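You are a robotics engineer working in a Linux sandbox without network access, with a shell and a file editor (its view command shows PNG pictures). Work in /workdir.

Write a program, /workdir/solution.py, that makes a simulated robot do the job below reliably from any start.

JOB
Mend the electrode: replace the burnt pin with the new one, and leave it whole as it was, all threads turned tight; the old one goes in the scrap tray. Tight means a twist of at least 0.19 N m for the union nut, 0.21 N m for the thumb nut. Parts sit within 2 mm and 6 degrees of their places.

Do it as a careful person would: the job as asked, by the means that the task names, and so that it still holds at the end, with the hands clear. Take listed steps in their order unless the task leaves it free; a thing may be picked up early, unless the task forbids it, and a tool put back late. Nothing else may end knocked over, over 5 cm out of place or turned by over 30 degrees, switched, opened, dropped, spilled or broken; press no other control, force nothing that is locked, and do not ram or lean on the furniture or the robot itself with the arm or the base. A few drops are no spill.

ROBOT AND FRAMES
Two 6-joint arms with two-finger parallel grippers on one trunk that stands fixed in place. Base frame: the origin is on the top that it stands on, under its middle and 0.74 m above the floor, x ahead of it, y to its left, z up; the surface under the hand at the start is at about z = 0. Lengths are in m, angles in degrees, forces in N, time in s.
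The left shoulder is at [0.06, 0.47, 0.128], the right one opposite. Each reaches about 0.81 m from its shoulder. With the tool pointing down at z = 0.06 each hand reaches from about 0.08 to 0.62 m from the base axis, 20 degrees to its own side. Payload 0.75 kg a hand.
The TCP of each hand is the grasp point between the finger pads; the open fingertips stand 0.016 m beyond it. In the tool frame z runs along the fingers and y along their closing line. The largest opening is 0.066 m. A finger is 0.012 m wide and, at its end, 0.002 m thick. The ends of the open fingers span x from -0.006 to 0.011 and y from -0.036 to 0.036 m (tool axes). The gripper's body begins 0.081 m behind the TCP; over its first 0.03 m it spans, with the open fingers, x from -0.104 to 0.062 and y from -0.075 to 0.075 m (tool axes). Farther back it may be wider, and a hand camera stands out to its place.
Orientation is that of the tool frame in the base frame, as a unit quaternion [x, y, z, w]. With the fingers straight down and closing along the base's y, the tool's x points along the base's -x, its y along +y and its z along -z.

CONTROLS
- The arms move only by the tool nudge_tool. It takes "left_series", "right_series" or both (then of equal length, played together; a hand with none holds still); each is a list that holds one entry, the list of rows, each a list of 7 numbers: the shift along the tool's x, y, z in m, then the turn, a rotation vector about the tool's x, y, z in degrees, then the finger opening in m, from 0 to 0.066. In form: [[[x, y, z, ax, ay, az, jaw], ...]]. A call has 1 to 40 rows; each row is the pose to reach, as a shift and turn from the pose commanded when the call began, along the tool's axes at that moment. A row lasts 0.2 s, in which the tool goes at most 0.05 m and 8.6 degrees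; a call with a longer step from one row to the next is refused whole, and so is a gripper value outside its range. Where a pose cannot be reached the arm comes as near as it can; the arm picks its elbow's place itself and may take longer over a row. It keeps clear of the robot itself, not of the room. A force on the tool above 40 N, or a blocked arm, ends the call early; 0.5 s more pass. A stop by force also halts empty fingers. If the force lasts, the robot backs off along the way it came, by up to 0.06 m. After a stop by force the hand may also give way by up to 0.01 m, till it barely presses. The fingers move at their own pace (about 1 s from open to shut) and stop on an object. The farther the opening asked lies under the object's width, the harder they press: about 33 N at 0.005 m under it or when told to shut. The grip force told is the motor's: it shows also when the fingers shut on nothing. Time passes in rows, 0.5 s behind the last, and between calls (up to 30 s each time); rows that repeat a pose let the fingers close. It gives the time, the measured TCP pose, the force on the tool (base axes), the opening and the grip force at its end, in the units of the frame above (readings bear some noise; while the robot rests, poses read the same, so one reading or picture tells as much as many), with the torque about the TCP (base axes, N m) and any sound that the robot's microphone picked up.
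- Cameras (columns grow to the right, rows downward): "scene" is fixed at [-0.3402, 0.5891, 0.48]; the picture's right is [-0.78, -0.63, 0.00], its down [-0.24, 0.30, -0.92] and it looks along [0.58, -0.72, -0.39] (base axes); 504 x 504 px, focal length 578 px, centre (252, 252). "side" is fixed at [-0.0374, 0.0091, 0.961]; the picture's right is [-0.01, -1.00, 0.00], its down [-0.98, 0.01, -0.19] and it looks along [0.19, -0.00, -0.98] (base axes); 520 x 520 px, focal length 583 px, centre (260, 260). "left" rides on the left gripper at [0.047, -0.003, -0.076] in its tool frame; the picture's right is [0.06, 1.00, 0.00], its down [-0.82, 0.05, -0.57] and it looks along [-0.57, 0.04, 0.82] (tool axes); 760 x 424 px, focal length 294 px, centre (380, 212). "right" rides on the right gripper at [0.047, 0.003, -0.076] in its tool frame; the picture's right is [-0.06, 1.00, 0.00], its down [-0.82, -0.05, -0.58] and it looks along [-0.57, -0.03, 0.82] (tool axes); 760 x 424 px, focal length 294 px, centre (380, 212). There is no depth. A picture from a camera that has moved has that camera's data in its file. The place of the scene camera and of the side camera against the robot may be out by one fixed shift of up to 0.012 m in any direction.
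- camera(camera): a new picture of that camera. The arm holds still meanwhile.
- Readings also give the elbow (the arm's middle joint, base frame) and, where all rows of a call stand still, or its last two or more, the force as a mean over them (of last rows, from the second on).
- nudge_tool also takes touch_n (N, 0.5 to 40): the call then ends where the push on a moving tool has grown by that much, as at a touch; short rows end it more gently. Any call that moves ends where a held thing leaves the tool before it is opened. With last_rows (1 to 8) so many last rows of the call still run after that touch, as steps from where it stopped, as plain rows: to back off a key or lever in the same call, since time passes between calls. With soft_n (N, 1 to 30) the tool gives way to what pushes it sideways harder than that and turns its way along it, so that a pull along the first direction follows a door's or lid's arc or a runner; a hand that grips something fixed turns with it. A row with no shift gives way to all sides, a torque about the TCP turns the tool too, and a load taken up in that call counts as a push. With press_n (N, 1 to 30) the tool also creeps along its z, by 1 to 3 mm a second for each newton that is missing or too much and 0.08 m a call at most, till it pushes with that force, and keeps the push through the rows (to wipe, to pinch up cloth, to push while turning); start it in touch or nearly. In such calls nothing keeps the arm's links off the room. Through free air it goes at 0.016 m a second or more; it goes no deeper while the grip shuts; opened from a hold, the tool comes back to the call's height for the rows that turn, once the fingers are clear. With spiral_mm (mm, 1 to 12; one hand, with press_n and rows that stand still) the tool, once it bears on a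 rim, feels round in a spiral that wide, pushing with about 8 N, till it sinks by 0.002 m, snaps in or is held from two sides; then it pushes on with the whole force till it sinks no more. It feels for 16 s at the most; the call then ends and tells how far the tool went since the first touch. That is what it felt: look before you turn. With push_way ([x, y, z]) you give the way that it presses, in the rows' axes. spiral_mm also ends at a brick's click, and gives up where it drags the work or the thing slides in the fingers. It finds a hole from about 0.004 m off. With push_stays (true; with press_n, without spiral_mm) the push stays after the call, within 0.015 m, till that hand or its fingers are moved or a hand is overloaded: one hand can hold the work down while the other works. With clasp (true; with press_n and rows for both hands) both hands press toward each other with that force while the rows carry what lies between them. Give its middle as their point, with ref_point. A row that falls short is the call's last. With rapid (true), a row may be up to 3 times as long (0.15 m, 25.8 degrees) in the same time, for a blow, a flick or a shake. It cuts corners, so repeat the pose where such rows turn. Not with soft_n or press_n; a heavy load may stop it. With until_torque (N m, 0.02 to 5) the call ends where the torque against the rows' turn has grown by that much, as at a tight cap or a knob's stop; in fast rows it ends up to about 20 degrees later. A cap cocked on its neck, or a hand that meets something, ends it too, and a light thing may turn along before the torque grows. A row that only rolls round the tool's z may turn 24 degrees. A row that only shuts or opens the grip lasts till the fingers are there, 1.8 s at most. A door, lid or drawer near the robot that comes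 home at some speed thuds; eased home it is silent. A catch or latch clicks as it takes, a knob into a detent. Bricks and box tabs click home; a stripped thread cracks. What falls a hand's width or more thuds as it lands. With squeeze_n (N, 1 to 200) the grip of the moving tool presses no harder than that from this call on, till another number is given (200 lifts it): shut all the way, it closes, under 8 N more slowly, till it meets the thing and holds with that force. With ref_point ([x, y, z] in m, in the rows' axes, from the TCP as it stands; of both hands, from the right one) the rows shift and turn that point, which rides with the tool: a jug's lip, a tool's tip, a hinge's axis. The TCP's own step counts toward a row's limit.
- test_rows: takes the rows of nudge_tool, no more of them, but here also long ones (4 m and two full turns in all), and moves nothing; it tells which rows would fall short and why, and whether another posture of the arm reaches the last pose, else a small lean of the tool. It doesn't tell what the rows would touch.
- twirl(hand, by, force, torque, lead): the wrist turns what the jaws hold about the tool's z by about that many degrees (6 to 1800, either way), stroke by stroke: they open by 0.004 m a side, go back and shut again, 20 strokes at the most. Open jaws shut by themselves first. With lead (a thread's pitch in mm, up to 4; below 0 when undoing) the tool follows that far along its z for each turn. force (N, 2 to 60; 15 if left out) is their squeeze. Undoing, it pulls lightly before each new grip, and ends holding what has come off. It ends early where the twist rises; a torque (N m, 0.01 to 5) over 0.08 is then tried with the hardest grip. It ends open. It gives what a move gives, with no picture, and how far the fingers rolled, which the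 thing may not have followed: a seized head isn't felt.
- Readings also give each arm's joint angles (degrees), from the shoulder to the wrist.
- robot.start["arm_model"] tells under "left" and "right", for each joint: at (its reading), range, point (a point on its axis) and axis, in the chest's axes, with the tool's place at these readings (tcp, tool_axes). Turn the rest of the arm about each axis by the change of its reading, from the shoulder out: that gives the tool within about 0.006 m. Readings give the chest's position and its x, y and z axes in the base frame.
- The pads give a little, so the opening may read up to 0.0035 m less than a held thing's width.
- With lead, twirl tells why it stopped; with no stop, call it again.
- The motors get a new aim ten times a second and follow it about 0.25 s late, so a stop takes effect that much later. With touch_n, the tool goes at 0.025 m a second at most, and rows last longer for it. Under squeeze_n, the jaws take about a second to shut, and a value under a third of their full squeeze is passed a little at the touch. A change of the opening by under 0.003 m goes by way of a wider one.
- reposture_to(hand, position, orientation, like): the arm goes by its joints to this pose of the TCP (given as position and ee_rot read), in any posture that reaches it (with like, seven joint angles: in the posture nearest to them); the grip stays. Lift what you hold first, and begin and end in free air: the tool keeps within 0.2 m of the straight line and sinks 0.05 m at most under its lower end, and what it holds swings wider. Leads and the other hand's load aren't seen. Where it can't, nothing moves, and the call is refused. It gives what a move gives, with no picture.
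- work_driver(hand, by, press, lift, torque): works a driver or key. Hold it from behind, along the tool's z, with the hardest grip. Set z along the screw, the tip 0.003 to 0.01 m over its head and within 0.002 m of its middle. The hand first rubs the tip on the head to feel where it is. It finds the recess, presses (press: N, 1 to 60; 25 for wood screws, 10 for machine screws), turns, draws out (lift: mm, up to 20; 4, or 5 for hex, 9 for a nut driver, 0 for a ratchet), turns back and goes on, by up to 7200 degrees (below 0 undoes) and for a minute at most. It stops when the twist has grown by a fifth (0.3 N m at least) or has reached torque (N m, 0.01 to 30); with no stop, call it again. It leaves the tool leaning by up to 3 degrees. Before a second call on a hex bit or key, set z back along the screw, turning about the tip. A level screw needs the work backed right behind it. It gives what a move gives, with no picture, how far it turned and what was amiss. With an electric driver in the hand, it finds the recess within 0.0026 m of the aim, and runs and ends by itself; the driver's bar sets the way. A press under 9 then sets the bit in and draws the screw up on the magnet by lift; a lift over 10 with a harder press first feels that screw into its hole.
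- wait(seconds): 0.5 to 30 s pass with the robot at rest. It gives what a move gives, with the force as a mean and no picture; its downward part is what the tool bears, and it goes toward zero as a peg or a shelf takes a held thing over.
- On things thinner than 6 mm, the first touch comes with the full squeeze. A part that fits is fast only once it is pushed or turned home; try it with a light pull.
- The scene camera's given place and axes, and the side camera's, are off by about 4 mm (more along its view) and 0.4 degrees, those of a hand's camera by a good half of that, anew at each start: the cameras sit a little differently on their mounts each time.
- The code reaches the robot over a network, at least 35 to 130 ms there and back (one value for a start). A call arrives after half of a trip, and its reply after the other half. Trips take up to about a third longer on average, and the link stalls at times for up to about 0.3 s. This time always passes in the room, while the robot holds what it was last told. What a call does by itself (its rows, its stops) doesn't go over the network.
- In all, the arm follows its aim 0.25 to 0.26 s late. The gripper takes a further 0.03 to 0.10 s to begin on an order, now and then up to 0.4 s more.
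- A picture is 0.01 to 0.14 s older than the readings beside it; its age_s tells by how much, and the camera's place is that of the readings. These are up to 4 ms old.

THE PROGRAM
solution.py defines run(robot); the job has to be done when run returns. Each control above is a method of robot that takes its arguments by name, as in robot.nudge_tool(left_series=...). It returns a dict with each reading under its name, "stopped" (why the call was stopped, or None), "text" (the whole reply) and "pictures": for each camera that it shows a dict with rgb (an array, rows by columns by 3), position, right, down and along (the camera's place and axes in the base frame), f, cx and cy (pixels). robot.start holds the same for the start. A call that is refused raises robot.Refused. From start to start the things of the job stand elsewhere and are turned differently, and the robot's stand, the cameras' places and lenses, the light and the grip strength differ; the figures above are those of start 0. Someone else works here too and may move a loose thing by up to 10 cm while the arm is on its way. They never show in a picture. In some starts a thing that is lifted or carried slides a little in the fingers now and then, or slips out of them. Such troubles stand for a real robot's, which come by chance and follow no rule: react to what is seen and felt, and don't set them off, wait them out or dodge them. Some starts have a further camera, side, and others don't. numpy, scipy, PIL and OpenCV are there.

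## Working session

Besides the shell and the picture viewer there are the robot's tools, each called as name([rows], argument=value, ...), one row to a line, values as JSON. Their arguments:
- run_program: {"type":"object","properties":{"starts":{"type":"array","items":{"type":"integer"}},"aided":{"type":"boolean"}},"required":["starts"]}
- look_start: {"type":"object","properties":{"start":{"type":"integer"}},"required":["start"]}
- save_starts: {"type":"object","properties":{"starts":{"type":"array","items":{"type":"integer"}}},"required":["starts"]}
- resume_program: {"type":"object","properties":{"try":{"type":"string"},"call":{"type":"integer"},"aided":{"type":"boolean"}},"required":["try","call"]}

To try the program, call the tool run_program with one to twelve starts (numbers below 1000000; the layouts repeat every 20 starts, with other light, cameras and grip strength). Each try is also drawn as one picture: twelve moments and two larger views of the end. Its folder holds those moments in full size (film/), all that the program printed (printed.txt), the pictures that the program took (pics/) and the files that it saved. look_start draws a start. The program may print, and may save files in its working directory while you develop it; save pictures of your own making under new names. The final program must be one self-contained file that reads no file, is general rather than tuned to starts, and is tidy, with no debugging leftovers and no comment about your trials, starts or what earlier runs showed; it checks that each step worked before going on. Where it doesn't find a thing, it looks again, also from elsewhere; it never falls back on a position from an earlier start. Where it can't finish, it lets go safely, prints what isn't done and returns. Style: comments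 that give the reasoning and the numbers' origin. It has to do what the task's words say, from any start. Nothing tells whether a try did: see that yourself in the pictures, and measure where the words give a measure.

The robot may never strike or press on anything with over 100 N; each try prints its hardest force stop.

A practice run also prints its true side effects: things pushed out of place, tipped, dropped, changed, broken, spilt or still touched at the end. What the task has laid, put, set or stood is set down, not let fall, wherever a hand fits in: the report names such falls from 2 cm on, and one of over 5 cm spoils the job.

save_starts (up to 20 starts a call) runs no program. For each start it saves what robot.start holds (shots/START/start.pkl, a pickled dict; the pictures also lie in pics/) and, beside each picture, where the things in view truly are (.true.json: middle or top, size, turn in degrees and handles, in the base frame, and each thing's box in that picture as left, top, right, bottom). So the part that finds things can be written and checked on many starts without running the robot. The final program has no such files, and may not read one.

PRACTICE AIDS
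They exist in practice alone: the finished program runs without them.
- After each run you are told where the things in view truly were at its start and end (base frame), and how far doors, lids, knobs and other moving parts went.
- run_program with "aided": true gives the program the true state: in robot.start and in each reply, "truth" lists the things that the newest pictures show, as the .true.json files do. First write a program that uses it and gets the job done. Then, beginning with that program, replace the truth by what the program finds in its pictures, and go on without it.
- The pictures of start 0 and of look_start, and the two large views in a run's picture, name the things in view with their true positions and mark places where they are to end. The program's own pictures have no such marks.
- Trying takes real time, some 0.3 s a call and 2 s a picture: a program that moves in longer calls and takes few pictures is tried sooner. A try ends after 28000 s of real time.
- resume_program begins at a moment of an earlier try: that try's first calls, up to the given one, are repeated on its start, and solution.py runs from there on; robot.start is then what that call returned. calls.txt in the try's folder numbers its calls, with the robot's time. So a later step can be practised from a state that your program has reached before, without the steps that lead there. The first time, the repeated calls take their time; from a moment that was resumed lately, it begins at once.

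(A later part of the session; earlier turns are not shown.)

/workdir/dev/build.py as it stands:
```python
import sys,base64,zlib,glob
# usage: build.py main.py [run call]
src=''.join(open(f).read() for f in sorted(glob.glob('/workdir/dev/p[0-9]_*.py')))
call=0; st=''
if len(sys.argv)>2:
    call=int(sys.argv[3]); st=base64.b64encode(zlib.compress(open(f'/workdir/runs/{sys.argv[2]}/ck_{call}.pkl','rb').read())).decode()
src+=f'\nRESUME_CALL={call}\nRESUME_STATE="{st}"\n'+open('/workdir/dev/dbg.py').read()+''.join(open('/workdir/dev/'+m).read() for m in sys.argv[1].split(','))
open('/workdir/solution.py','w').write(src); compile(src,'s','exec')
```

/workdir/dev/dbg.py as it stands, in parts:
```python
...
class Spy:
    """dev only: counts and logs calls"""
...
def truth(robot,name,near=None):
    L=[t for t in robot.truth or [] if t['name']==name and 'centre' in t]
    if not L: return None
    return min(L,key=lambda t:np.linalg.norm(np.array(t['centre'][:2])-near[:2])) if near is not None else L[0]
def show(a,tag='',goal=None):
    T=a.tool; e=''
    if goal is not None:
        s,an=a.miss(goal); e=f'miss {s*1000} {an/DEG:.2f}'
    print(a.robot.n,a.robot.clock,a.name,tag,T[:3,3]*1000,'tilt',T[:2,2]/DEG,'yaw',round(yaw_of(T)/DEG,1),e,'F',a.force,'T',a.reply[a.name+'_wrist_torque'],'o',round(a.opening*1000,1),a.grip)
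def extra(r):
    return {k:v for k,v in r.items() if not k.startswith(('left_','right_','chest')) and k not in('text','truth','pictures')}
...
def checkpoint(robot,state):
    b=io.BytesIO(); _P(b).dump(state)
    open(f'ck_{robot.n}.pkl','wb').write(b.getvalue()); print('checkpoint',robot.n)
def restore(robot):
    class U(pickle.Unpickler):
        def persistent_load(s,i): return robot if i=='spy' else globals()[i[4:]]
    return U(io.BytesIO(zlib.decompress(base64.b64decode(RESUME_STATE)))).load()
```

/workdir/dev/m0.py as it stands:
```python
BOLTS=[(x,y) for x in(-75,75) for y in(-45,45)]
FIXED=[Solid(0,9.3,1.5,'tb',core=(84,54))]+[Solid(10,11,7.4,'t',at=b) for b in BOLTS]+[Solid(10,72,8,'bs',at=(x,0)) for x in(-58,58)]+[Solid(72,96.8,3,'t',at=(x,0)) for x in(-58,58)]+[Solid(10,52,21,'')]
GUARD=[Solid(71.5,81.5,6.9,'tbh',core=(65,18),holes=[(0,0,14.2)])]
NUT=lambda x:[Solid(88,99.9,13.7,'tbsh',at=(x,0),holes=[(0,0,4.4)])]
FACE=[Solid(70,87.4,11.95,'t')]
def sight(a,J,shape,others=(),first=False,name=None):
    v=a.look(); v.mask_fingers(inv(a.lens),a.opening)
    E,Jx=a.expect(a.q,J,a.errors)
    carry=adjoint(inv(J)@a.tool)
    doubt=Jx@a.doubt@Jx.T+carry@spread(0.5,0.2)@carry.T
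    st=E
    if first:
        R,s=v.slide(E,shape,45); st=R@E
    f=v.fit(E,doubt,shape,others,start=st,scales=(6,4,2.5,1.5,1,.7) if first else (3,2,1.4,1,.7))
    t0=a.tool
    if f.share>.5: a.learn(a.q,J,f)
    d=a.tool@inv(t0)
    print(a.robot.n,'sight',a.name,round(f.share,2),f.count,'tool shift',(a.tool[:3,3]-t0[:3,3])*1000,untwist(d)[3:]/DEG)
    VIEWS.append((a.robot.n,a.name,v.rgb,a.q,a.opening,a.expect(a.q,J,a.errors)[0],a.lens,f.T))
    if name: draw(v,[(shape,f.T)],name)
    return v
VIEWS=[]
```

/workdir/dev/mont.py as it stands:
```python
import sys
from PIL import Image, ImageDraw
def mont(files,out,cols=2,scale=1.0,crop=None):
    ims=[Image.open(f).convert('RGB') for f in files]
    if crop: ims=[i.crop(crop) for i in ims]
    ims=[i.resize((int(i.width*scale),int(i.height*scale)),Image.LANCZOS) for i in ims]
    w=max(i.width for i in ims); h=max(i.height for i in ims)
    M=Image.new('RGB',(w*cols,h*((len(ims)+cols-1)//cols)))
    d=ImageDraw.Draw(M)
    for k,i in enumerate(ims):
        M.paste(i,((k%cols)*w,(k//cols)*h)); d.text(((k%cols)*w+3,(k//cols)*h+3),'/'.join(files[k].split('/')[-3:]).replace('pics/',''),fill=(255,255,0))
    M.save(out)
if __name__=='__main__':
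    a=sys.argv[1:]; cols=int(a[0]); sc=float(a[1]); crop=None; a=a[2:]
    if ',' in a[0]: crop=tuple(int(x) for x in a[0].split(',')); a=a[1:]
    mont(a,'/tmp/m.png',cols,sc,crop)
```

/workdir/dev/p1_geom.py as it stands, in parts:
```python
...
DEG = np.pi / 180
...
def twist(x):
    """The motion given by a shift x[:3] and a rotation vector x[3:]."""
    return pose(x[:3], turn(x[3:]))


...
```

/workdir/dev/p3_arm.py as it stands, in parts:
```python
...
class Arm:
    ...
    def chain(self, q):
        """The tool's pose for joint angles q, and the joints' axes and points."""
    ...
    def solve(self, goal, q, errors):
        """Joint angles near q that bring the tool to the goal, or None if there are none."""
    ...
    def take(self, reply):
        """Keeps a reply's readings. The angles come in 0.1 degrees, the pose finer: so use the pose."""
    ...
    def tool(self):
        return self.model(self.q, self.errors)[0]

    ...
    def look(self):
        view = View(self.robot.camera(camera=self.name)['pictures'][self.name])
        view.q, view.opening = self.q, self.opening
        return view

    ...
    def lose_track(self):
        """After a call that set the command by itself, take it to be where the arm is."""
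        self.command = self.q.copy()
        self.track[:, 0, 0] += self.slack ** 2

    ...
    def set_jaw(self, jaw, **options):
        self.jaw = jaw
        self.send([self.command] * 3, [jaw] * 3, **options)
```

```bash
cd /workdir/runs/005_start0; head -30 printed.txt; cat calls.txt | tail -12; ls pics; python3 - <<'E'
import pickle
log,V=pickle.load(open('log.pkl','rb'))
for n,name,k,r in log:
    if n in (35,37): print(n,k,r['text'])
E
python3 ../../dev/mont.py 2 1 pics/*034* pics/*036* 2>&1 | tail -1
```

```text
1 3.4 left  [146.5 272.7 281.1] tilt [ 0.23 -0.46] yaw 0.1  F [-2.   2.5 -1.9] T [-0.01, 0.09, -0.02] o 66.0 0.0
2 6.8 right  [ 149.6 -271.8  280.6] tilt [0.57 0.23] yaw 0.0  F [-0.8 -3.1 -3.1] T [0.2, -0.13, 0.01] o 66.0 0.1
3 10.0 right  [150.7 -97.9 237.3] tilt [-0.35 -0.69] yaw -0.2  F [0.7 4.5 0.9] T [-0.16, -0.1, -0.02] o 66.0 0.1
lens True [ 0.59 -0.97 -0.01]
5 12.4 right  [129.9 -51.7 218.3] tilt [ 0.34 -0.34] yaw 0.2 miss [0.1 1.7 1.7] 0.54 F [-1.  -3.2 -0.1] T [-0.09, 0.14, -0.01] o 66.0 0.1
6 sight right 0.82 637 tool shift [-0.09  7.18 -1.12] [ 1.61  0.39 -2.19]
7 16.2 right  [149.76  -0.03 180.67] tilt [-0.11 -0.1 ] yaw -59.8 miss [ 0.24  0.03 -0.67] 0.22 F [ -3.5 -14.2  -5.4] T [0.27, -0.12, 0.02] o 66.0 0.0
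8 sight right 0.84 602 tool shift [-4.27  0.54 -1.3 ] [-0.39 -1.81  0.02]
9 21.8 right  [149.54  -0.53 159.42] tilt [ 0.08 -0.49] yaw 59.9 miss [0.46 0.53 0.58] 0.51 F [-1.2 -4.3 -2.1] T [-0.16, 0.01, 0.0] o 66.0 0.1
10 sight right 0.84 684 tool shift [-0.35  0.02  0.24] [0.25 0.05 0.05]
11 25.5 right  [150.56 -57.53 144.16] tilt [-0.11 -0.36] yaw -0.2 miss [-0.56 -0.47  5.84] 0.43 F [ 2.3  8.6 -0.6] T [-0.07, 0.15, 0.01] o 66.0 0.0
12 sight right 0.82 671 tool shift [-0.24 -0.45  0.41] [-0.12  0.2  -0.  ]
[ 0.62  0.19  0.04 -0.9  -1.89  2.22] [ 0. -0.] [-3.02  1.13  0.03] [-0.07 -0.02 -0.49] [ 0.59 -0.96 -0.01] [0.05 0.01 0.14]
19 36.1 right  [150.04 -58.78 124.45] tilt [ 0.13 -0.12] yaw 0.1 miss [-0.04  0.78  0.55] 0.19 F [0.9 3.4 0. ] T [0.0, -0.1, 0.01] o 45.0 0.1
20 sight right 0.8 682 tool shift [ 0.15  0.06 -0.29] [-0.02  0.13 -0.03]
26 44.9 right  [149.79 -58.51 124.86] tilt [-0.   -0.14] yaw 0.0 miss [0.21 0.51 0.14] 0.15 F [ 0.4 -0.6 -1.5] T [0.01, -0.12, -0.03] o 45.0 0.1
checkpoint 26
27 47.5 right  [150.12 -57.71 105.7 ] tilt [-0.02  0.31] yaw 0.3 miss [-0.12 -0.29 -2.7 ] 0.45 F [-0.1  4.2  1.2] T [-0.26, -0.05, 0.03] o 45.0 0.0
33 56.0 right  [150.31 -57.82 103.1 ] tilt [0.09 0.21] yaw -0.0 miss [-0.31 -0.18 -0.1 ] 0.23 F [ 0.9  2.9 -1. ] T [0.07, 0.14, -0.07] o 45.0 0.0
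34 sight right 0.81 629 tool shift [-0.01 -0.35 -0.23] [-0.06  0.1   0.03]
checkpoint 34
35 STOPPED twirl the force on the tool changed by as much as was asked; the commanded pose is now the measured one
{'stopped': 'the force on the tool changed by as much as was asked; the commanded pose is now the measured one', 'clock': 120.2, 'fingers rolled': -328.0, 'strokes': 4}
35 120.2 right  [150.21 -57.52 121.64] tilt [-0.49 -0.63] yaw -23.3  F [-0.4 -3.3 -4.1] T [0.24, -0.06, 0.01] o 65.9 0.0
{'name': 'thumb nut', 'centre': [0.15, -0.058, 0.092], 'size': [0.028, 0.028, 0.018], 'yaw': -124.0, 'tilt': 0, 'foot_top_z': [0.083, 0.101]}
37 STOPPED twirl the jaws are shut, and hold nothing
{'stopped': 'the jaws are shut, and hold nothing', 'clock': 123.4, 'fingers rolled': 0.0, 'strokes': 0}
37 123.4 right  [150.2  -57.31 122.06] tilt [-0.36 -0.53] yaw -23.7  F [ 0.9  3.9 -0.2] T [-0.16, 0.16, -0.04] o 0.0 23.1
{'name': 'thumb nut', 'centre': [0.15, -0.058, 0.092], 'size': [0.028, 0.028, 0.018], 'yaw': -124.0, 'tilt': 0, 'foot_top_z': [0.083, 0.101]}
39 STOPPED twirl the jaws are shut, and hold nothing
31 53.2 s nudge_tool
32 54.6 s nudge_tool
33 56.0 s nudge_tool
34 56.1 s camera
35 120.2 s twirl
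36 120.3 s camera
37 123.4 s twirl
38 123.5 s camera
39 125.6 s twirl
40 125.7 s camera
41 127.9 s twirl
42 128.0 s camera
000_left.json
000_left.png
000_right.json
000_right.png
000_scene.json
000_scene.png
000_side.json
000_side.png
005_right.json
005_right.png
008_right.json
008_right.png
010_right.json
010_right.png
013_right.json
013_right.png
015_right.json
015_right.png
025_right.json
025_right.png
043_right.json
043_right.png
046_right.json
046_right.png
048_right.json
048_right.png
050_right.json
050_right.png
053_right.json
053_right.png
35 {'hand': 'right', 'by': -360, 'force': 30, 'lead': -1.5} clock: 120.2
left_position: [0.1484, 0.272, 0.2811]
left_ee_rot: [-0.003, 1.0, -0.003, 0.002]
left_force: [0.4, 0.0, -0.5]
left_wrist_torque: [-0.01, 0.02, 0.03]
left_opening: 0.066
left_grip_force: 0.1
left_joint angles: [66.0, -26.2, 0.0, 105.2, -0.1, 100.6, 66.2]
left_elbow: [0.028, 0.542, 0.4231]
right_position: [0.1536, -0.0638, 0.1242]
right_ee_rot: [0.186, 0.982, -0.018, -0.01]
right_force: [-0.4, -3.3, -4.1]
right_wrist_torque: [0.24, -0.06, 0.01]
right_opening: 0.0659
right_grip_force: 0.0
right_joint angles: [76.6, 14.9, 0.0, 90.4, 1.0, 76.8, 97.7]
right_elbow: [0.0912, -0.339, 0.403]
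chest position: [-0.0002, -0.0001, 0.1281]
chest axes: [[1.0, 0.0, 0.0], [0.0, 1.0, 0.0], [0.0, 0.0, 1.0]]
stopped: the force on the tool changed by as much as was asked; the commanded pose is now the measured one
fingers rolled: -328.0
strokes: 4
37 {'hand': 'right', 'by': -360, 'force': 30, 'lead': -1.5} clock: 123.4
left_position: [0.1484, 0.272, 0.2811]
left_ee_rot: [-0.003, 1.0, -0.003, 0.002]
left_force: [-0.6, 0.0, 0.1]
left_mean force: [-0.18, -0.01, -0.02]
left_wrist_torque: [-0.01, -0.03, -0.01]
left_opening: 0.066
left_grip_force: 0.0
left_joint angles: [66.0, -26.2, 0.0, 105.2, -0.1, 100.6, 66.2]
left_elbow: [0.028, 0.542, 0.4231]
right_position: [0.1536, -0.0636, 0.1246]
right_ee_rot: [0.189, 0.982, -0.017, -0.009]
right_force: [0.9, 3.9, -0.2]
right_mean force: [1.08, 4.76, -1.07]
right_wrist_torque: [-0.16, 0.16, -0.04]
right_opening: 0.0
right_grip_force: 23.1
right_joint angles: [76.5, 14.8, 0.0, 90.3, 1.1, 76.8, 98.0]
right_elbow: [0.0912, -0.339, 0.403]
chest position: [-0.0002, -0.0001, 0.1281]
chest axes: [[1.0, 0.0, 0.0], [0.0, 1.0, 0.0], [0.0, 0.0, 1.0]]
fingers rolled: 0.0
strokes: 0
stopped: the jaws are shut, and hold nothing
FileNotFoundError: [Errno 2] No such file or directory: 'pics/*034*'
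```

View /workdir/runs/005_start0/film.png

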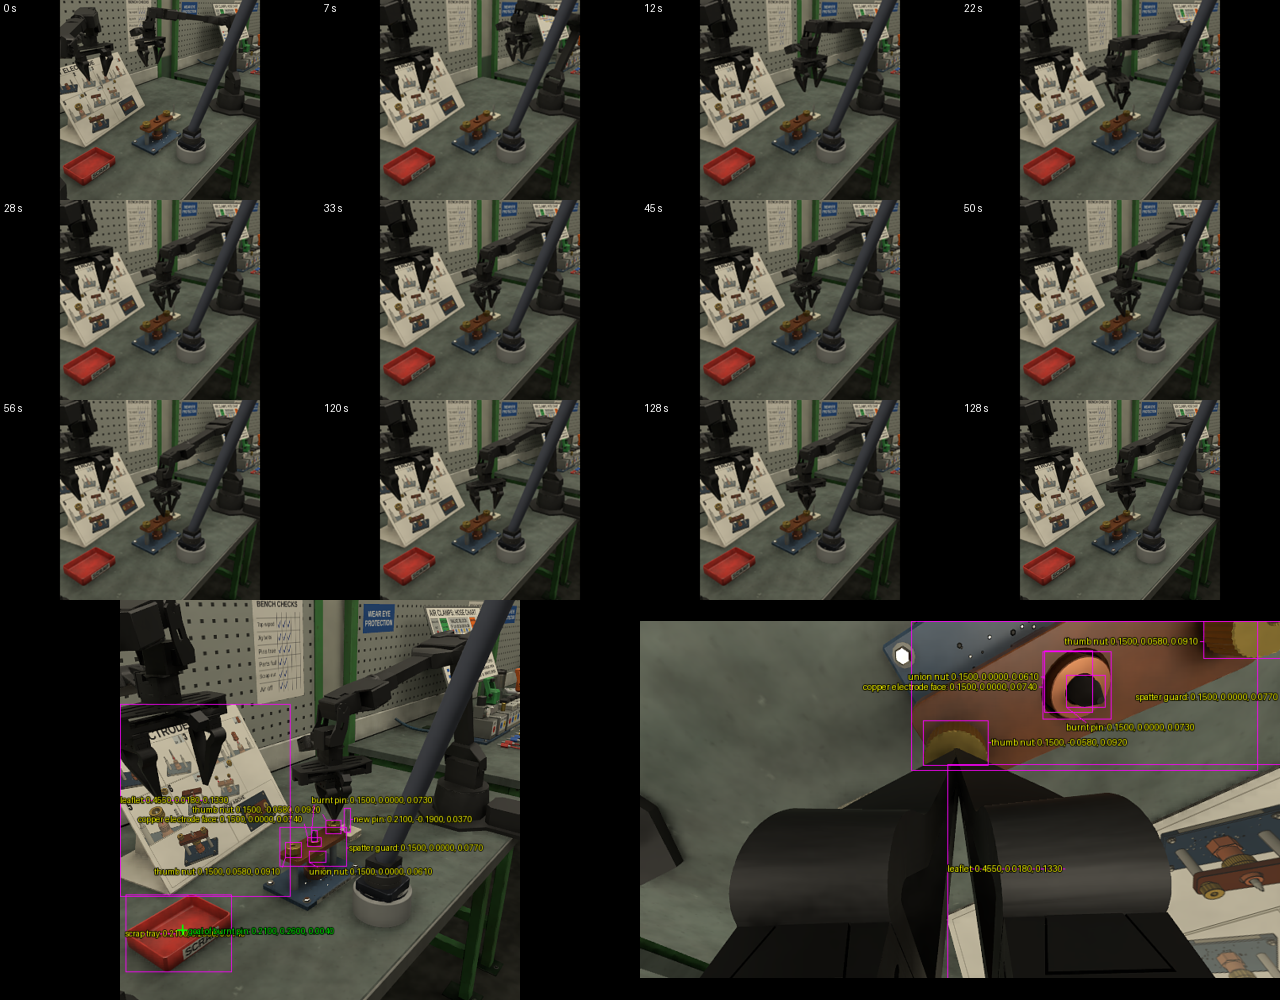

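```bash
cd /workdir; cat > dev/m2.py <<'E'
def run(robot):
    robot=Spy(robot)
    try: main(robot)
    finally: pickle.dump((robot.log,VIEWS),open('log.pkl','wb'))
def roll(a,ang,jaw,rate=20,hold=2,**o):
    n=int(np.ceil(abs(ang)/rate))
    rows=[[0,0,0,0,0,-ang*k/n,jaw] for k in range(1,n+1)]
    rows+=[rows[-1]]*hold
    a.take(a.robot.nudge_tool(**{a.name+'_series':[rows]},**o)); a.command=a.command-np.r_[0,0,0,0,0,ang*DEG]
    if a.reply['stopped']: a.lose_track()
def main(robot):
    A,J=restore(robot); a=A['right']; c=J[:3,3]
    t0=time.time()
    roll(a,-70,.04); show(a)
    for i in range(10):
        a.set_jaw(0); show(a,'shut')
        if i==0:
            for k in range(6): roll(a,3,0); show(a,'  3')
            roll(a,162,0)
        else: roll(a,180,0)
        show(a,'rolled'); print(extra(a.reply))
        a.set_jaw(.038); a.look(); print(truth(robot,'thumb nut',c+[0,-.058,0]))
        roll(a,-180,.038); show(a,'back')
    checkpoint(robot,(A,J))
    print(time.time()-t0)
E
python3 dev/build.py m0.py,m2.py 005_start0 34
```

```text
(no output)
```

resume_program(try="005_start0", call=34, aided=true)

```text
start 0: the program ran to its end; ended at 154 s after 57 calls; force stops 0; side effects: none; picture: runs/006_start0/film.png
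truly, at the start (base frame, m): new pin middle [0.21, -0.19, 0.037], turned -90.0 degrees; copper electrode face middle [0.15, 0.0, 0.074], turned -90.0 degrees; spatter guard middle [0.15, 0.0, 0.077], turned -90.0 degrees; union nut middle [0.15, 0.0, 0.061], turned -90.0 degrees; thumb nut middle [0.15, 0.058, 0.091], turned -90.0 degrees; thumb nut middle [0.15, -0.058, 0.091], turned -90.0 degrees; burnt pin middle [0.15, 0.0, 0.073], turned -90.0 degrees; scrap tray top [0.21, 0.26, 0.004], turned -87.0 degrees; leaflet middle [0.455, 0.018, 0.133], turned -79.0 degrees; scrap tray middle [0.21, 0.26, 0.014], turned -87.0 degrees
truly, at the end (base frame, m): new pin middle [0.21, -0.19, 0.037], turned -90.0 degrees; copper electrode face middle [0.15, 0.0, 0.074], turned -90.0 degrees; spatter guard middle [0.15, 0.0, 0.077], turned -90.0 degrees; union nut middle [0.15, 0.0, 0.061], turned -90.0 degrees; thumb nut middle [0.15, 0.058, 0.091], turned -90.0 degrees; thumb nut middle [0.15, -0.058, 0.097], turned -89.0 degrees; burnt pin middle [0.15, 0.0, 0.073], turned -90.0 degrees; scrap tray top [0.21, 0.26, 0.004], turned -87.0 degrees; scrap tray middle [0.21, 0.26, 0.014], turned -87.0 degrees; leaflet middle [0.455, 0.018, 0.133], turned -79.0 degrees
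1
72 118.6 right shut [149.99 -57.34 105.27] tilt [-0.06  0.24] yaw -69.8  F [-1.6 -5.6 -0.4] T [0.25, -0.11, 0.06] o 26.4 32.5
73 121.5 right rolled [150.13 -58.83 105.62] tilt [-0.24 -0.04] yaw 109.5  F [-0.4  0.7  6.2] T [-0.25, 0.04, -0.03] o 26.4 32.5
{'stopped': None, 'clock': 121.5, "right joints allow a turn about the tool's z of": [210.0, -140.0]}
{'name': 'thumb nut', 'centre': [0.15, -0.058, 0.095], 'size': [0.028, 0.028, 0.018], 'yaw': 90.0, 'tilt': 0, 'foot_top_z': [0.086, 0.104]}
76 126.7 right back [150.59 -57.14 105.48] tilt [0.01 0.34] yaw -69.8  F [0.3 3.6 3.7] T [-0.28, -0.01, 0.06] o 38.4 0.1
77 128.5 right shut [149.48 -56.74 105.38] tilt [-0.09  0.4 ] yaw -69.8  F [1.5 0.9 1.8] T [-0.1, 0.02, -0.01] o 26.4 32.8
78 131.3 right rolled [150.22 -59.53 105.83] tilt [-0.15 -0.1 ] yaw 109.6  F [-1.1 -6.9  5.5] T [0.02, -0.21, -0.02] o 26.4 33.0
{'stopped': None, 'clock': 131.3, "right joints allow a turn about the tool's z of": [210.0, -140.0]}
{'name': 'thumb nut', 'centre': [0.15, -0.058, 0.096], 'size': [0.028, 0.028, 0.018], 'yaw': -90.0, 'tilt': 0, 'foot_top_z': [0.087, 0.105]}
81 136.5 right back [151.1  -57.54 105.68] tilt [0.01 0.34] yaw -70.1  F [0.8 1.1 2.1] T [-0.22, 0.19, -0.03] o 38.4 0.0
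82 137.9 right shut [150.09 -57.74 105.77] tilt [-0.06  0.25] yaw -70.1  F [-2.1 -7.3  0. ] T [0.27, -0.1, 0.03] o 26.5 33.1
83 140.7 right rolled [150.1  -58.32 105.86] tilt [0.04 0.19] yaw 109.6  F [-0.8 -0.9  5.2] T [-0.21, 0.04, -0.06] o 26.4 32.6
{'stopped': None, 'clock': 140.7, "right joints allow a turn about the tool's z of": [210.0, -140.0]}
{'name': 'thumb nut', 'centre': [0.15, -0.058, 0.097], 'size': [0.028, 0.028, 0.018], 'yaw': 91.0, 'tilt': 0, 'foot_top_z': [0.088, 0.106]}
86 145.1 right back [149.78 -57.24 105.58] tilt [0.01 0.34] yaw -69.4  F [-0.3 -0.8  0.5] T [0.01, -0.11, 0.05] o 38.4 0.1
87 146.7 right shut [149.88 -57.24 105.58] tilt [0.01 0.34] yaw -70.0  F [2.2 3.7 2.5] T [-0.22, 0.13, 0.0] o 26.4 32.7
88 149.5 right rolled [150.03 -58.93 105.82] tilt [-0.24 -0.04] yaw 109.5  F [-2.1 -6.6  2.2] T [0.15, 0.04, -0.09] o 26.4 33.0
{'stopped': None, 'clock': 149.5, "right joints allow a turn about the tool's z of": [210.0, -140.0]}
{'name': 'thumb nut', 'centre': [0.15, -0.058, 0.097], 'size': [0.028, 0.028, 0.018], 'yaw': -89.0, 'tilt': 0, 'foot_top_z': [0.088, 0.106]}
91 154.3 right back [150.7  -57.44 105.78] tilt [-0.08  0.4 ] yaw -69.6  F [0.1 1.5 1.9] T [-0.25, -0.09, 0.05] o 38.4 0.1
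checkpoint 91
131.39854979515076
```

```bash
cd /workdir; cat runs/006*/printed.txt
```

```text
35 57.9 right  [149.89 -59.06 103.03] tilt [-0.12 -0.26] yaw -69.8  F [-1.4 -7.9 -3.4] T [0.27, -0.06, 0.04] o 40.0 0.1
36 59.5 right shut [150.3  -58.87 103.12] tilt [-0.21 -0.2 ] yaw -69.8  F [-1.  -5.  -0.5] T [0.3, -0.23, -0.01] o 26.6 33.4
37 60.8 right   3 [150.41 -58.87 103.12] tilt [-0.28 -0.17] yaw -67.6  F [-1.6 -2.8  1. ] T [0.14, -0.24, -0.06] o 26.6 32.4
38 62.0 right   3 [150.4  -58.87 103.14] tilt [-0.18 -0.1 ] yaw -64.2  F [-1.3 -3.1 -0.1] T [0.11, -0.19, -0.03] o 26.6 33.3
39 63.2 right   3 [150.51 -58.87 103.13] tilt [-0.25 -0.08] yaw -61.4  F [-0.8 -0.9  0.9] T [0.16, -0.18, -0.06] o 26.6 33.1
40 64.4 right   3 [150.51 -58.87 103.13] tilt [-0.21 -0.11] yaw -58.3  F [-0.6 -2.4  0.1] T [0.18, -0.19, -0.02] o 26.6 32.9
41 65.6 right   3 [150.51 -58.77 103.23] tilt [-0.28 -0.09] yaw -55.2  F [ 1.1  2.8 -0.3] T [-0.13, -0.13, -0.02] o 26.6 33.2
42 66.8 right   3 [150.61 -58.77 103.23] tilt [-0.25 -0.12] yaw -52.3  F [-1.3 -2.1 -0.6] T [0.17, -0.22, -0.04] o 26.6 33.0
43 69.6 right rolled [149.8  -57.44 103.55] tilt [-0.12  0.16] yaw 109.3  F [ 0.6 -1.6 -0.9] T [0.23, 0.29, -0.1] o 26.5 33.3
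{'stopped': None, 'clock': 69.6, "right joints allow a turn about the tool's z of": [210.0, -140.0]}
{'name': 'thumb nut', 'centre': [0.15, -0.058, 0.092], 'size': [0.028, 0.028, 0.018], 'yaw': 90.0, 'tilt': 0, 'foot_top_z': [0.083, 0.101]}
46 74.0 right back [150.38 -57.75 103.66] tilt [0.07 0.02] yaw -69.4  F [-0.4 -1.6 -0.5] T [-0.1, -0.02, 0.02] o 37.5 0.1
47 75.4 right shut [149.88 -57.65 103.66] tilt [-0.03  0.09] yaw -69.8  F [-0.5 -0.9  0. ] T [-0.09, -0.09, 0.04] o 26.5 33.1
48 78.2 right rolled [150.22 -58.75 104.02] tilt [-0.25 -0.04] yaw 109.4  F [-0.6 -3.6  0.4] T [0.08, 0.03, -0.02] o 26.4 32.8
{'stopped': None, 'clock': 78.2, "right joints allow a turn about the tool's z of": [210.0, -140.0]}
{'name': 'thumb nut', 'centre': [0.15, -0.058, 0.092], 'size': [0.028, 0.028, 0.018], 'yaw': -91.0, 'tilt': 0, 'foot_top_z': [0.083, 0.101]}
51 82.6 right back [151.38 -57.54 104.27] tilt [0.14 0.12] yaw -69.5  F [1.4 3.6 1. ] T [-0.2, 0.04, 0.03] o 38.4 0.0
52 84.0 right shut [149.98 -58.24 104.35] tilt [ 0.01 -0.07] yaw -69.7  F [-0.6 -6.   0. ] T [0.21, -0.05, 0.05] o 26.7 33.7
53 86.8 right rolled [149.92 -57.84 104.73] tilt [-0.27  0.12] yaw 109.9  F [0.8 0.6 2.6] T [-0.23, 0.17, -0.03] o 26.6 33.2
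{'stopped': None, 'clock': 86.8, "right joints allow a turn about the tool's z of": [210.0, -140.0]}
{'name': 'thumb nut', 'centre': [0.15, -0.058, 0.093], 'size': [0.028, 0.028, 0.018], 'yaw': 89.0, 'tilt': 0, 'foot_top_z': [0.084, 0.102]}
56 91.2 right back [150.79 -57.75 104.56] tilt [-0.02  0.09] yaw -70.0  F [-0.4 -2.5  0.1] T [0.01, 0.09, -0.01] o 37.6 0.0
57 92.6 right shut [149.99 -57.85 104.44] tilt [-0.09 -0.01] yaw -70.0  F [-0.3 -0.7  0.6] T [-0.07, 0.13, -0.02] o 26.5 33.4
58 95.4 right rolled [150.21 -58.23 104.83] tilt [-0.09 -0.  ] yaw 109.7  F [-0.4  0.2  2.6] T [-0.21, 0.01, -0.06] o 26.4 32.9
{'stopped': None, 'clock': 95.4, "right joints allow a turn about the tool's z of": [210.0, -140.0]}
{'name': 'thumb nut', 'centre': [0.15, -0.058, 0.094], 'size': [0.028, 0.028, 0.018], 'yaw': -89.0, 'tilt': 0, 'foot_top_z': [0.085, 0.103]}
61 99.8 right back [150.68 -57.24 104.69] tilt [0.07 0.43] yaw -69.4  F [-1.1 -2.1  0. ] T [0.29, -0.16, 0.05] o 38.4 0.1
62 101.2 right shut [150.09 -57.75 104.76] tilt [-0.12  0.15] yaw -69.6  F [-1.4 -2.7  0.7] T [0.2, -0.07, 0.05] o 26.4 33.2
63 104.0 right rolled [150.23 -58.94 105.22] tilt [-0.25 -0.04] yaw 109.4  F [-0.5 -3.9  2.1] T [0.05, 0.09, -0.07] o 26.4 32.6
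{'stopped': None, 'clock': 104.0, "right joints allow a turn about the tool's z of": [210.0, -140.0]}
{'name': 'thumb nut', 'centre': [0.15, -0.058, 0.094], 'size': [0.028, 0.028, 0.018], 'yaw': 90.0, 'tilt': 0, 'foot_top_z': [0.085, 0.103]}
66 108.4 right back [150.69 -57.05 105.08] tilt [-0.09  0.4 ] yaw -70.0  F [2.2 4.3 2.3] T [-0.2, 0.15, 0.0] o 38.4 0.2
67 110.0 right shut [149.89 -57.25 104.87] tilt [-0.15  0.31] yaw -69.8  F [-0.2 -1.2 -0.3] T [0.09, -0.12, 0.0] o 26.4 33.4
68 112.8 right rolled [150.22 -58.83 105.32] tilt [-0.15 -0.1 ] yaw 109.6  F [-0.7 -5.1  1.6] T [0.1, 0.05, -0.03] o 26.4 32.8
{'stopped': None, 'clock': 112.8, "right joints allow a turn about the tool's z of": [210.0, -140.0]}
{'name': 'thumb nut', 'centre': [0.15, -0.058, 0.095], 'size': [0.028, 0.028, 0.018], 'yaw': -90.0, 'tilt': 0, 'foot_top_z': [0.086, 0.104]}
71 117.2 right back [150.7  -57.05 105.48] tilt [-0.08  0.4 ] yaw -69.8  F [1.6 4.3 1.3] T [-0.2, -0.03, 0.0] o 38.4 0.1
72 118.6 right shut [149.99 -57.34 105.27] tilt [-0.06  0.24] yaw -69.8  F [-1.6 -5.6 -0.4] T [0.25, -0.11, 0.06] o 26.4 32.5
73 121.5 right rolled [150.13 -58.83 105.62] tilt [-0.24 -0.04] yaw 109.5  F [-0.4  0.7  6.2] T [-0.25, 0.04, -0.03] o 26.4 32.5
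{'stopped': None, 'clock': 121.5, "right joints allow a turn about the tool's z of": [210.0, -140.0]}
{'name': 'thumb nut', 'centre': [0.15, -0.058, 0.095], 'size': [0.028, 0.028, 0.018], 'yaw': 90.0, 'tilt': 0, 'foot_top_z': [0.086, 0.104]}
76 126.7 right back [150.59 -57.14 105.48] tilt [0.01 0.34] yaw -69.8  F [0.3 3.6 3.7] T [-0.28, -0.01, 0.06] o 38.4 0.1
77 128.5 right shut [149.48 -56.74 105.38] tilt [-0.09  0.4 ] yaw -69.8  F [1.5 0.9 1.8] T [-0.1, 0.02, -0.01] o 26.4 32.8
78 131.3 right rolled [150.22 -59.53 105.83] tilt [-0.15 -0.1 ] yaw 109.6  F [-1.1 -6.9  5.5] T [0.02, -0.21, -0.02] o 26.4 33.0
{'stopped': None, 'clock': 131.3, "right joints allow a turn about the tool's z of": [210.0, -140.0]}
{'name': 'thumb nut', 'centre': [0.15, -0.058, 0.096], 'size': [0.028, 0.028, 0.018], 'yaw': -90.0, 'tilt': 0, 'foot_top_z': [0.087, 0.105]}
81 136.5 right back [151.1  -57.54 105.68] tilt [0.01 0.34] yaw -70.1  F [0.8 1.1 2.1] T [-0.22, 0.19, -0.03] o 38.4 0.0
82 137.9 right shut [150.09 -57.74 105.77] tilt [-0.06  0.25] yaw -70.1  F [-2.1 -7.3  0. ] T [0.27, -0.1, 0.03] o 26.5 33.1
83 140.7 right rolled [150.1  -58.32 105.86] tilt [0.04 0.19] yaw 109.6  F [-0.8 -0.9  5.2] T [-0.21, 0.04, -0.06] o 26.4 32.6
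{'stopped': None, 'clock': 140.7, "right joints allow a turn about the tool's z of": [210.0, -140.0]}
{'name': 'thumb nut', 'centre': [0.15, -0.058, 0.097], 'size': [0.028, 0.028, 0.018], 'yaw': 91.0, 'tilt': 0, 'foot_top_z': [0.088, 0.106]}
86 145.1 right back [149.78 -57.24 105.58] tilt [0.01 0.34] yaw -69.4  F [-0.3 -0.8  0.5] T [0.01, -0.11, 0.05] o 38.4 0.1
87 146.7 right shut [149.88 -57.24 105.58] tilt [0.01 0.34] yaw -70.0  F [2.2 3.7 2.5] T [-0.22, 0.13, 0.0] o 26.4 32.7
88 149.5 right rolled [150.03 -58.93 105.82] tilt [-0.24 -0.04] yaw 109.5  F [-2.1 -6.6  2.2] T [0.15, 0.04, -0.09] o 26.4 33.0
{'stopped': None, 'clock': 149.5, "right joints allow a turn about the tool's z of": [210.0, -140.0]}
{'name': 'thumb nut', 'centre': [0.15, -0.058, 0.097], 'size': [0.028, 0.028, 0.018], 'yaw': -89.0, 'tilt': 0, 'foot_top_z': [0.088, 0.106]}
91 154.3 right back [150.7  -57.44 105.78] tilt [-0.08  0.4 ] yaw -69.6  F [0.1 1.5 1.9] T [-0.25, -0.09, 0.05] o 38.4 0.1
checkpoint 91
131.39854979515076
```

```bash
cd /workdir/runs; for d in 003_start0 003_start1 003_start7 005_start0 006_start0; do echo $d; stat -c '%y %n' $d/pics/*.png | sort | sed -n '1p;8p;$p'; stat -c '%y %n' $d/*.* | cut -c12-; done; ls 006_start0/pics | head -50 | tr '\n' ' '; nproc; ps aux | head -20
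```

```text
003_start0
1970-01-01 00:00:00.000000000 +0000 003_start0/pics/000_left.png
1970-01-01 00:00:00.000000000 +0000 003_start0/pics/015_right.png
1970-01-01 00:00:00.000000000 +0000 003_start0/pics/175_left.png
00:00:00.000000000 +0000 003_start0/calls.txt
00:00:00.000000000 +0000 003_start0/film.png
20:15:50.552437670 +0000 003_start0/log.pkl
20:15:50.507359083 +0000 003_start0/printed.txt
20:10:25.704320406 +0000 003_start0/solution.py
003_start1
1970-01-01 00:00:00.000000000 +0000 003_start1/pics/000_left.png
1970-01-01 00:00:00.000000000 +0000 003_start1/pics/015_right.png
1970-01-01 00:00:00.000000000 +0000 003_start1/pics/176_left.png
00:00:00.000000000 +0000 003_start1/calls.txt
00:00:00.000000000 +0000 003_start1/film.png
20:15:53.272437785 +0000 003_start1/log.pkl
20:15:53.250276305 +0000 003_start1/printed.txt
20:10:23.671003122 +0000 003_start1/solution.py
003_start7
1970-01-01 00:00:00.000000000 +0000 003_start7/pics/000_left.png
1970-01-01 00:00:00.000000000 +0000 003_start7/pics/000_side.png
00:00:00.000000000 +0000 003_start7/film.png
20:10:24.934936806 +0000 003_start7/printed.txt
20:10:24.094064695 +0000 003_start7/solution.py
005_start0
1970-01-01 00:00:00.000000000 +0000 005_start0/pics/000_left.png
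1970-01-01 00:00:00.000000000 +0000 005_start0/pics/013_right.png
1970-01-01 00:00:00.000000000 +0000 005_start0/pics/053_right.png
00:00:00.000000000 +0000 005_start0/calls.txt
21:47:31.759031892 +0000 005_start0/ck_26.pkl
21:47:41.711298871 +0000 005_start0/ck_34.pkl
21:47:15.755451106 +0000 005_start0/d11.jpg
21:47:41.706813808 +0000 005_start0/d33.jpg
21:47:03.345988300 +0000 005_start0/d5.jpg
21:47:07.022450049 +0000 005_start0/d7.jpg
21:47:12.411263814 +0000 005_start0/d9.jpg
00:00:00.000000000 +0000 005_start0/film.png
21:49:05.370790049 +0000 005_start0/log.pkl
21:49:05.364673650 +0000 005_start0/printed.txt
21:46:50.892667978 +0000 005_start0/solution.py
006_start0
1970-01-01 00:00:00.000000000 +0000 006_start0/pics/044_right.png
1970-01-01 00:00:00.000000000 +0000 006_start0/pics/095_right.png
1970-01-01 00:00:00.000000000 +0000 006_start0/pics/113_right.png
00:00:00.000000000 +0000 006_start0/calls.txt
21:53:32.527189364 +0000 006_start0/ck_91.pkl
00:00:00.000000000 +0000 006_start0/film.png
21:53:32.527677394 +0000 006_start0/log.pkl
21:53:32.527189364 +0000 006_start0/printed.txt
21:50:32.263320069 +0000 006_start0/solution.py
044_right.json 044_right.png 057_right.json 057_right.png 063_right.json 063_right.png 070_right.json 070_right.png 076_right.json 076_right.png 082_right.json 082_right.png 089_right.json 089_right.png 095_right.json 095_right.png 101_right.json 101_right.png 107_right.json 107_right.png 113_right.json 113_right.png 2
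USER       PID %CPU %MEM    VSZ   RSS TTY      STAT START   TIME COMMAND
root         1  0.1  0.3  64856 12904 ?        S<Ll 19:57   0:13 /process_api --firecracker-init --addr 0.0.0.0:2024 --max-ws-buffer-size 32768 --block-local-connections --log-vsock-port 5002 --control-vsock-port 5001 --listen-vsock-port 2024 --tcp-readiness-only --auth-required
root         2  0.0  0.0      0     0 ?        S    19:57   0:00 [kthreadd]
root         3  0.0  0.0      0     0 ?        S    19:57   0:00 [pool_workqueue_release]
root         4  0.0  0.0      0     0 ?        I<   19:57   0:00 [kworker/R-rcu_gp]
root         5  0.0  0.0      0     0 ?        I<   19:57   0:00 [kworker/R-sync_wq]
root         6  0.0  0.0      0     0 ?        I<   19:57   0:00 [kworker/R-kvfree_rcu_reclaim]
root         7  0.0  0.0      0     0 ?        I<   19:57   0:00 [kworker/R-slub_flushwq]
root         8  0.0  0.0      0     0 ?        I<   19:57   0:00 [kworker/R-netns]
root        10  0.0  0.0      0     0 ?        I<   19:57   0:00 [kworker/0:0H-kblockd]
root        13  0.0  0.0      0     0 ?        I<   19:57   0:00 [kworker/R-mm_percpu_wq]
root        14  0.0  0.0      0     0 ?        S    19:57   0:00 [ksoftirqd/0]
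root        15  0.0  0.0      0     0 ?        I    19:57   0:00 [rcu_preempt]
root        16  0.0  0.0      0     0 ?        S    19:57   0:00 [rcu_exp_par_gp_kthread_worker/0]
root        17  0.0  0.0      0     0 ?        S    19:57   0:00 [rcu_exp_gp_kthread_worker]
root        18  0.0  0.0      0     0 ?        S    19:57   0:00 [migration/0]
root        19  0.0  0.0      0     0 ?        I<   19:57   0:00 [kworker/R-vmap_drain]
root        20  0.0  0.0      0     0 ?        I<   19:57   0:00 [kworker/R-vmap_drain_helpers]
root        21  0.0  0.0      0     0 ?        S    19:57   0:00 [cpuhp/0]
root        22  0.0  0.0      0     0 ?        S    19:57   0:00 [cpuhp/1]
```

```bash
cd /workdir; cat > dev/m2.py <<'E'
def run(robot):
    robot=Spy(robot)
    try: main(robot)
    finally: pickle.dump((robot.log,VIEWS),open('log.pkl','wb'))
def rows_(a,rows,**o):
    a.take(a.robot.nudge_tool(**{a.name+'_series':[rows]},**o))
    if a.reply['stopped']: a.lose_track()
    else: a.command=a.solve(a.chain(a.command)[0]@twist(np.r_[rows[-1][:3],np.array(rows[-1][3:6])*DEG]),a.command+np.r_[0,0,0,0,0,rows[-1][5]*DEG],np.zeros(20))
def roll(a,ang,jaw,rate=23.5,hold=0,pre=[],**o):
    n=int(np.ceil(abs(ang)/rate))
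    rows=[[0,0,0,0,0,0,j] for j in pre]+[[0,0,0,0,0,-ang*k/n,jaw] for k in range(1,n+1)]
    rows+=[rows[-1]]*hold
    rows_(a,rows,**o)
def main(robot):
    A,J=restore(robot); a=A['right']; c=J[:3,3]
    a.command=a.q.copy()
    t0=time.time()
    roll(a,-15,.036); show(a); print(a.q/DEG)
    for i in range(10):
        try:
            roll(a,330,0,pre=[0],**({'rapid':True,'rate':70} if i==1 else {}))
        except robot.Refused as e: print(e); roll(a,330,0,pre=[0])
        show(a,'rolled'); print(extra(a.reply),time.time()-t0)
        z=a.tool[2,3]
        rows_(a,[[0,0,-.008,0,0,0,0]]*2); show(a,'pull'); print(extra(a.reply))
        if a.tool[2,3]-z>.003: break
        rows_(a,[[0,0,.008-.00115,0,0,0,0]]); show(a,'unpull')
        roll(a,-330,.034,pre=[.034]); show(a,'back')
        a.look(); print(truth(robot,'thumb nut',c+[0,-.058,0]),time.time()-t0)
        checkpoint(robot,(A,J))
    a.look(); print(truth(robot,'thumb nut',c+[0,-.058,0]),time.time()-t0)
    checkpoint(robot,(A,J))
E
python3 dev/build.py m0.py,m2.py 006_start0 91
```

```text
(no output)
```

resume_program(try="006_start0", call=91, aided=true)

```text
start 0: the program ran to its end; ended at 191 s after 20 calls; force stops 0; side effects: nutel nut is still touched; picture: runs/007_start0/film.png
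truly, at the start (base frame, m): new pin middle [0.21, -0.19, 0.037], turned -90.0 degrees; copper electrode face middle [0.15, 0.0, 0.074], turned -90.0 degrees; spatter guard middle [0.15, 0.0, 0.077], turned -90.0 degrees; union nut middle [0.15, 0.0, 0.061], turned -90.0 degrees; thumb nut middle [0.15, 0.058, 0.091], turned -90.0 degrees; thumb nut middle [0.15, -0.058, 0.091], turned -90.0 degrees; burnt pin middle [0.15, 0.0, 0.073], turned -90.0 degrees; scrap tray top [0.21, 0.26, 0.004], turned -87.0 degrees; leaflet middle [0.455, 0.018, 0.133], turned -79.0 degrees; scrap tray middle [0.21, 0.26, 0.014], turned -87.0 degrees
truly, at the end (base frame, m): new pin middle [0.21, -0.19, 0.037], turned -90.0 degrees; copper electrode face middle [0.15, 0.0, 0.074], turned -90.0 degrees; spatter guard middle [0.15, 0.0, 0.077], turned -90.0 degrees; union nut middle [0.15, 0.0, 0.061], turned -90.0 degrees; thumb nut middle [0.15, 0.058, 0.091], turned -90.0 degrees; thumb nut middle [0.15, -0.059, 0.103], turned 142.0 degrees; burnt pin middle [0.15, 0.0, 0.073], turned -90.0 degrees; scrap tray top [0.21, 0.26, 0.004], turned -87.0 degrees; scrap tray middle [0.21, 0.26, 0.014], turned -87.0 degrees; leaflet middle [0.455, 0.018, 0.133], turned -79.0 degrees
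checkpoint 97
row 2 steps farther than a row can; nothing moved
99 169.8 right rolled [151.18 -56.62 106.18] tilt [0.1  0.47] yaw -115.4  F [0.2 5.2 4.6] T [-0.24, -0.04, 0.04] o 26.4 32.5
{'stopped': None, 'clock': 169.8, "right joints allow a turn about the tool's z of": [340.0, 0.0]} 18.18449354171753
100 170.8 right pull [150.7  -57.3  108.74] tilt [ 0.01 -0.01] yaw -115.1  F [-1.7 -2.2 -6.9] T [0.33, -0.1, 0.0] o 26.4 32.8
{'stopped': None, 'clock': 170.8, "right joints allow a turn about the tool's z of": [340.0, 0.0]}
101 171.6 right unpull [150.9  -56.21 108.86] tilt [-0.08  0.34] yaw -115.1  F [1.  3.8 3.2] T [-0.24, 0.08, -0.04] o 26.4 33.3
102 175.6 right back [150.09 -56.42 107.16] tilt [-0.08  0.31] yaw -84.5  F [-0.9  0.4  0.8] T [-0.02, -0.08, 0.02] o 34.4 0.0
{'name': 'thumb nut', 'centre': [0.15, -0.058, 0.099], 'size': [0.028, 0.028, 0.018], 'yaw': -155.0, 'tilt': 0, 'foot_top_z': [0.09, 0.108]} 25.07231831550598
checkpoint 103
104 179.8 right rolled [150.48 -56.91 107.27] tilt [0.07 0.31] yaw -115.5  F [0.4 2.2 1.7] T [-0.29, 0.08, 0.01] o 26.4 33.4
{'stopped': None, 'clock': 179.8, "right joints allow a turn about the tool's z of": [340.0, 0.0]} 29.99317717552185
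105 180.8 right pull [150.61 -57.4  109.04] tilt [-0.05  0.09] yaw -115.4  F [-0.3 -1.9 -6.2] T [0.32, -0.1, -0.07] o 26.4 33.3
{'stopped': None, 'clock': 180.8, "right joints allow a turn about the tool's z of": [340.0, 0.0]}
106 181.6 right unpull [150.79 -56.5  108.87] tilt [0.07 0.31] yaw -115.4  F [1.8 6.5 3. ] T [-0.29, 0.05, -0.04] o 26.4 32.9
107 185.7 right back [150.31 -56.82 108.45] tilt [-0.16  0.23] yaw -84.8  F [1.  6.  2.8] T [-0.26, 0.08, 0.02] o 34.4 0.1
{'name': 'thumb nut', 'centre': [0.15, -0.058, 0.099], 'size': [0.028, 0.028, 0.018], 'yaw': 174.0, 'tilt': 0, 'foot_top_z': [0.09, 0.108]} 37.345322370529175
checkpoint 108
109 189.9 right rolled [150.8  -57.01 108.57] tilt [0.01 0.41] yaw -115.3  F [-0.9 -1.4  0.1] T [0.19, -0.05, -0.04] o 26.3 33.2
{'stopped': None, 'clock': 189.9, "right joints allow a turn about the tool's z of": [340.0, 0.0]} 42.695181369781494
110 191.0 right pull [150.62 -57.27 112.63] tilt [ 0.01 -0.01] yaw -115.1  F [-1.6 -5.1 -5.9] T [0.34, -0.1, -0.02] o 26.3 32.5
{'stopped': None, 'clock': 191.0, "right joints allow a turn about the tool's z of": [340.0, 0.0]}
{'name': 'thumb nut', 'centre': [0.15, -0.059, 0.103], 'size': [0.028, 0.028, 0.018], 'yaw': 142.0, 'tilt': 0, 'foot_top_z': [0.094, 0.112]} 45.24989628791809
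checkpoint 111
```

```bash
cd /workdir; head -c 6000 runs/007*/printed.txt; tail -4 runs/007*/calls.txt
```

```text
92 155.6 right  [151.09 -56.54 105.69] tilt [-0.02  0.56] yaw -85.2  F [1.4 4.  2.3] T [0.0, -0.05, 0.0] o 36.1 0.1
[ 76.53  15.25  93.01   0.9   72.56 159.56]
93 159.7 right rolled [150.8  -56.34 106.3 ] tilt [-0.15  0.85] yaw -115.6  F [-0.5 -4.   0.8] T [-0.05, 0.1, 0.01] o 26.5 33.1
{'stopped': None, 'clock': 159.7, "right joints allow a turn about the tool's z of": [340.0, 0.0]} 5.736451625823975
94 160.7 right pull [150.79 -56.33 106.38] tilt [-0.12  0.6 ] yaw -115.5  F [ -2.   -4.  -14.5] T [0.4, -0.05, -0.05] o 26.5 32.6
{'stopped': None, 'clock': 160.7, "right joints allow a turn about the tool's z of": [340.0, 0.0]}
95 161.5 right unpull [150.79 -56.33 106.28] tilt [-0.12  0.6 ] yaw -115.5  F [0.8 2.6 0.8] T [-0.13, 0.09, -0.04] o 26.5 32.7
96 165.5 right back [151.1  -57.33 106.07] tilt [0.   0.24] yaw -84.9  F [0.2 1.8 2. ] T [-0.13, 0.14, 0.0] o 33.5 0.0
{'name': 'thumb nut', 'centre': [0.15, -0.058, 0.098], 'size': [0.028, 0.028, 0.018], 'yaw': -123.0, 'tilt': 0, 'foot_top_z': [0.089, 0.107]} 12.847284078598022
checkpoint 97
row 2 steps farther than a row can; nothing moved
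99 169.8 right rolled [151.18 -56.62 106.18] tilt [0.1  0.47] yaw -115.4  F [0.2 5.2 4.6] T [-0.24, -0.04, 0.04] o 26.4 32.5
{'stopped': None, 'clock': 169.8, "right joints allow a turn about the tool's z of": [340.0, 0.0]} 18.18449354171753
100 170.8 right pull [150.7  -57.3  108.74] tilt [ 0.01 -0.01] yaw -115.1  F [-1.7 -2.2 -6.9] T [0.33, -0.1, 0.0] o 26.4 32.8
{'stopped': None, 'clock': 170.8, "right joints allow a turn about the tool's z of": [340.0, 0.0]}
101 171.6 right unpull [150.9  -56.21 108.86] tilt [-0.08  0.34] yaw -115.1  F [1.  3.8 3.2] T [-0.24, 0.08, -0.04] o 26.4 33.3
102 175.6 right back [150.09 -56.42 107.16] tilt [-0.08  0.31] yaw -84.5  F [-0.9  0.4  0.8] T [-0.02, -0.08, 0.02] o 34.4 0.0
{'name': 'thumb nut', 'centre': [0.15, -0.058, 0.099], 'size': [0.028, 0.028, 0.018], 'yaw': -155.0, 'tilt': 0, 'foot_top_z': [0.09, 0.108]} 25.07231831550598
checkpoint 103
104 179.8 right rolled [150.48 -56.91 107.27] tilt [0.07 0.31] yaw -115.5  F [0.4 2.2 1.7] T [-0.29, 0.08, 0.01] o 26.4 33.4
{'stopped': None, 'clock': 179.8, "right joints allow a turn about the tool's z of": [340.0, 0.0]} 29.99317717552185
105 180.8 right pull [150.61 -57.4  109.04] tilt [-0.05  0.09] yaw -115.4  F [-0.3 -1.9 -6.2] T [0.32, -0.1, -0.07] o 26.4 33.3
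{'stopped': None, 'clock': 180.8, "right joints allow a turn about the tool's z of": [340.0, 0.0]}
106 181.6 right unpull [150.79 -56.5  108.87] tilt [0.07 0.31] yaw -115.4  F [1.8 6.5 3. ] T [-0.29, 0.05, -0.04] o 26.4 32.9
107 185.7 right back [150.31 -56.82 108.45] tilt [-0.16  0.23] yaw -84.8  F [1.  6.  2.8] T [-0.26, 0.08, 0.02] o 34.4 0.1
{'name': 'thumb nut', 'centre': [0.15, -0.058, 0.099], 'size': [0.028, 0.028, 0.018], 'yaw': 174.0, 'tilt': 0, 'foot_top_z': [0.09, 0.108]} 37.345322370529175
checkpoint 108
109 189.9 right rolled [150.8  -57.01 108.57] tilt [0.01 0.41] yaw -115.3  F [-0.9 -1.4  0.1] T [0.19, -0.05, -0.04] o 26.3 33.2
{'stopped': None, 'clock': 189.9, "right joints allow a turn about the tool's z of": [340.0, 0.0]} 42.695181369781494
110 191.0 right pull [150.62 -57.27 112.63] tilt [ 0.01 -0.01] yaw -115.1  F [-1.6 -5.1 -5.9] T [0.34, -0.1, -0.02] o 26.3 32.5
{'stopped': None, 'clock': 191.0, "right joints allow a turn about the tool's z of": [340.0, 0.0]}
{'name': 'thumb nut', 'centre': [0.15, -0.059, 0.103], 'size': [0.028, 0.028, 0.018], 'yaw': 142.0, 'tilt': 0, 'foot_top_z': [0.094, 0.112]} 45.24989628791809
checkpoint 111
107 185.8 s camera
108 189.9 s nudge_tool
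109 191.0 s nudge_tool
110 191.1 s camera
```

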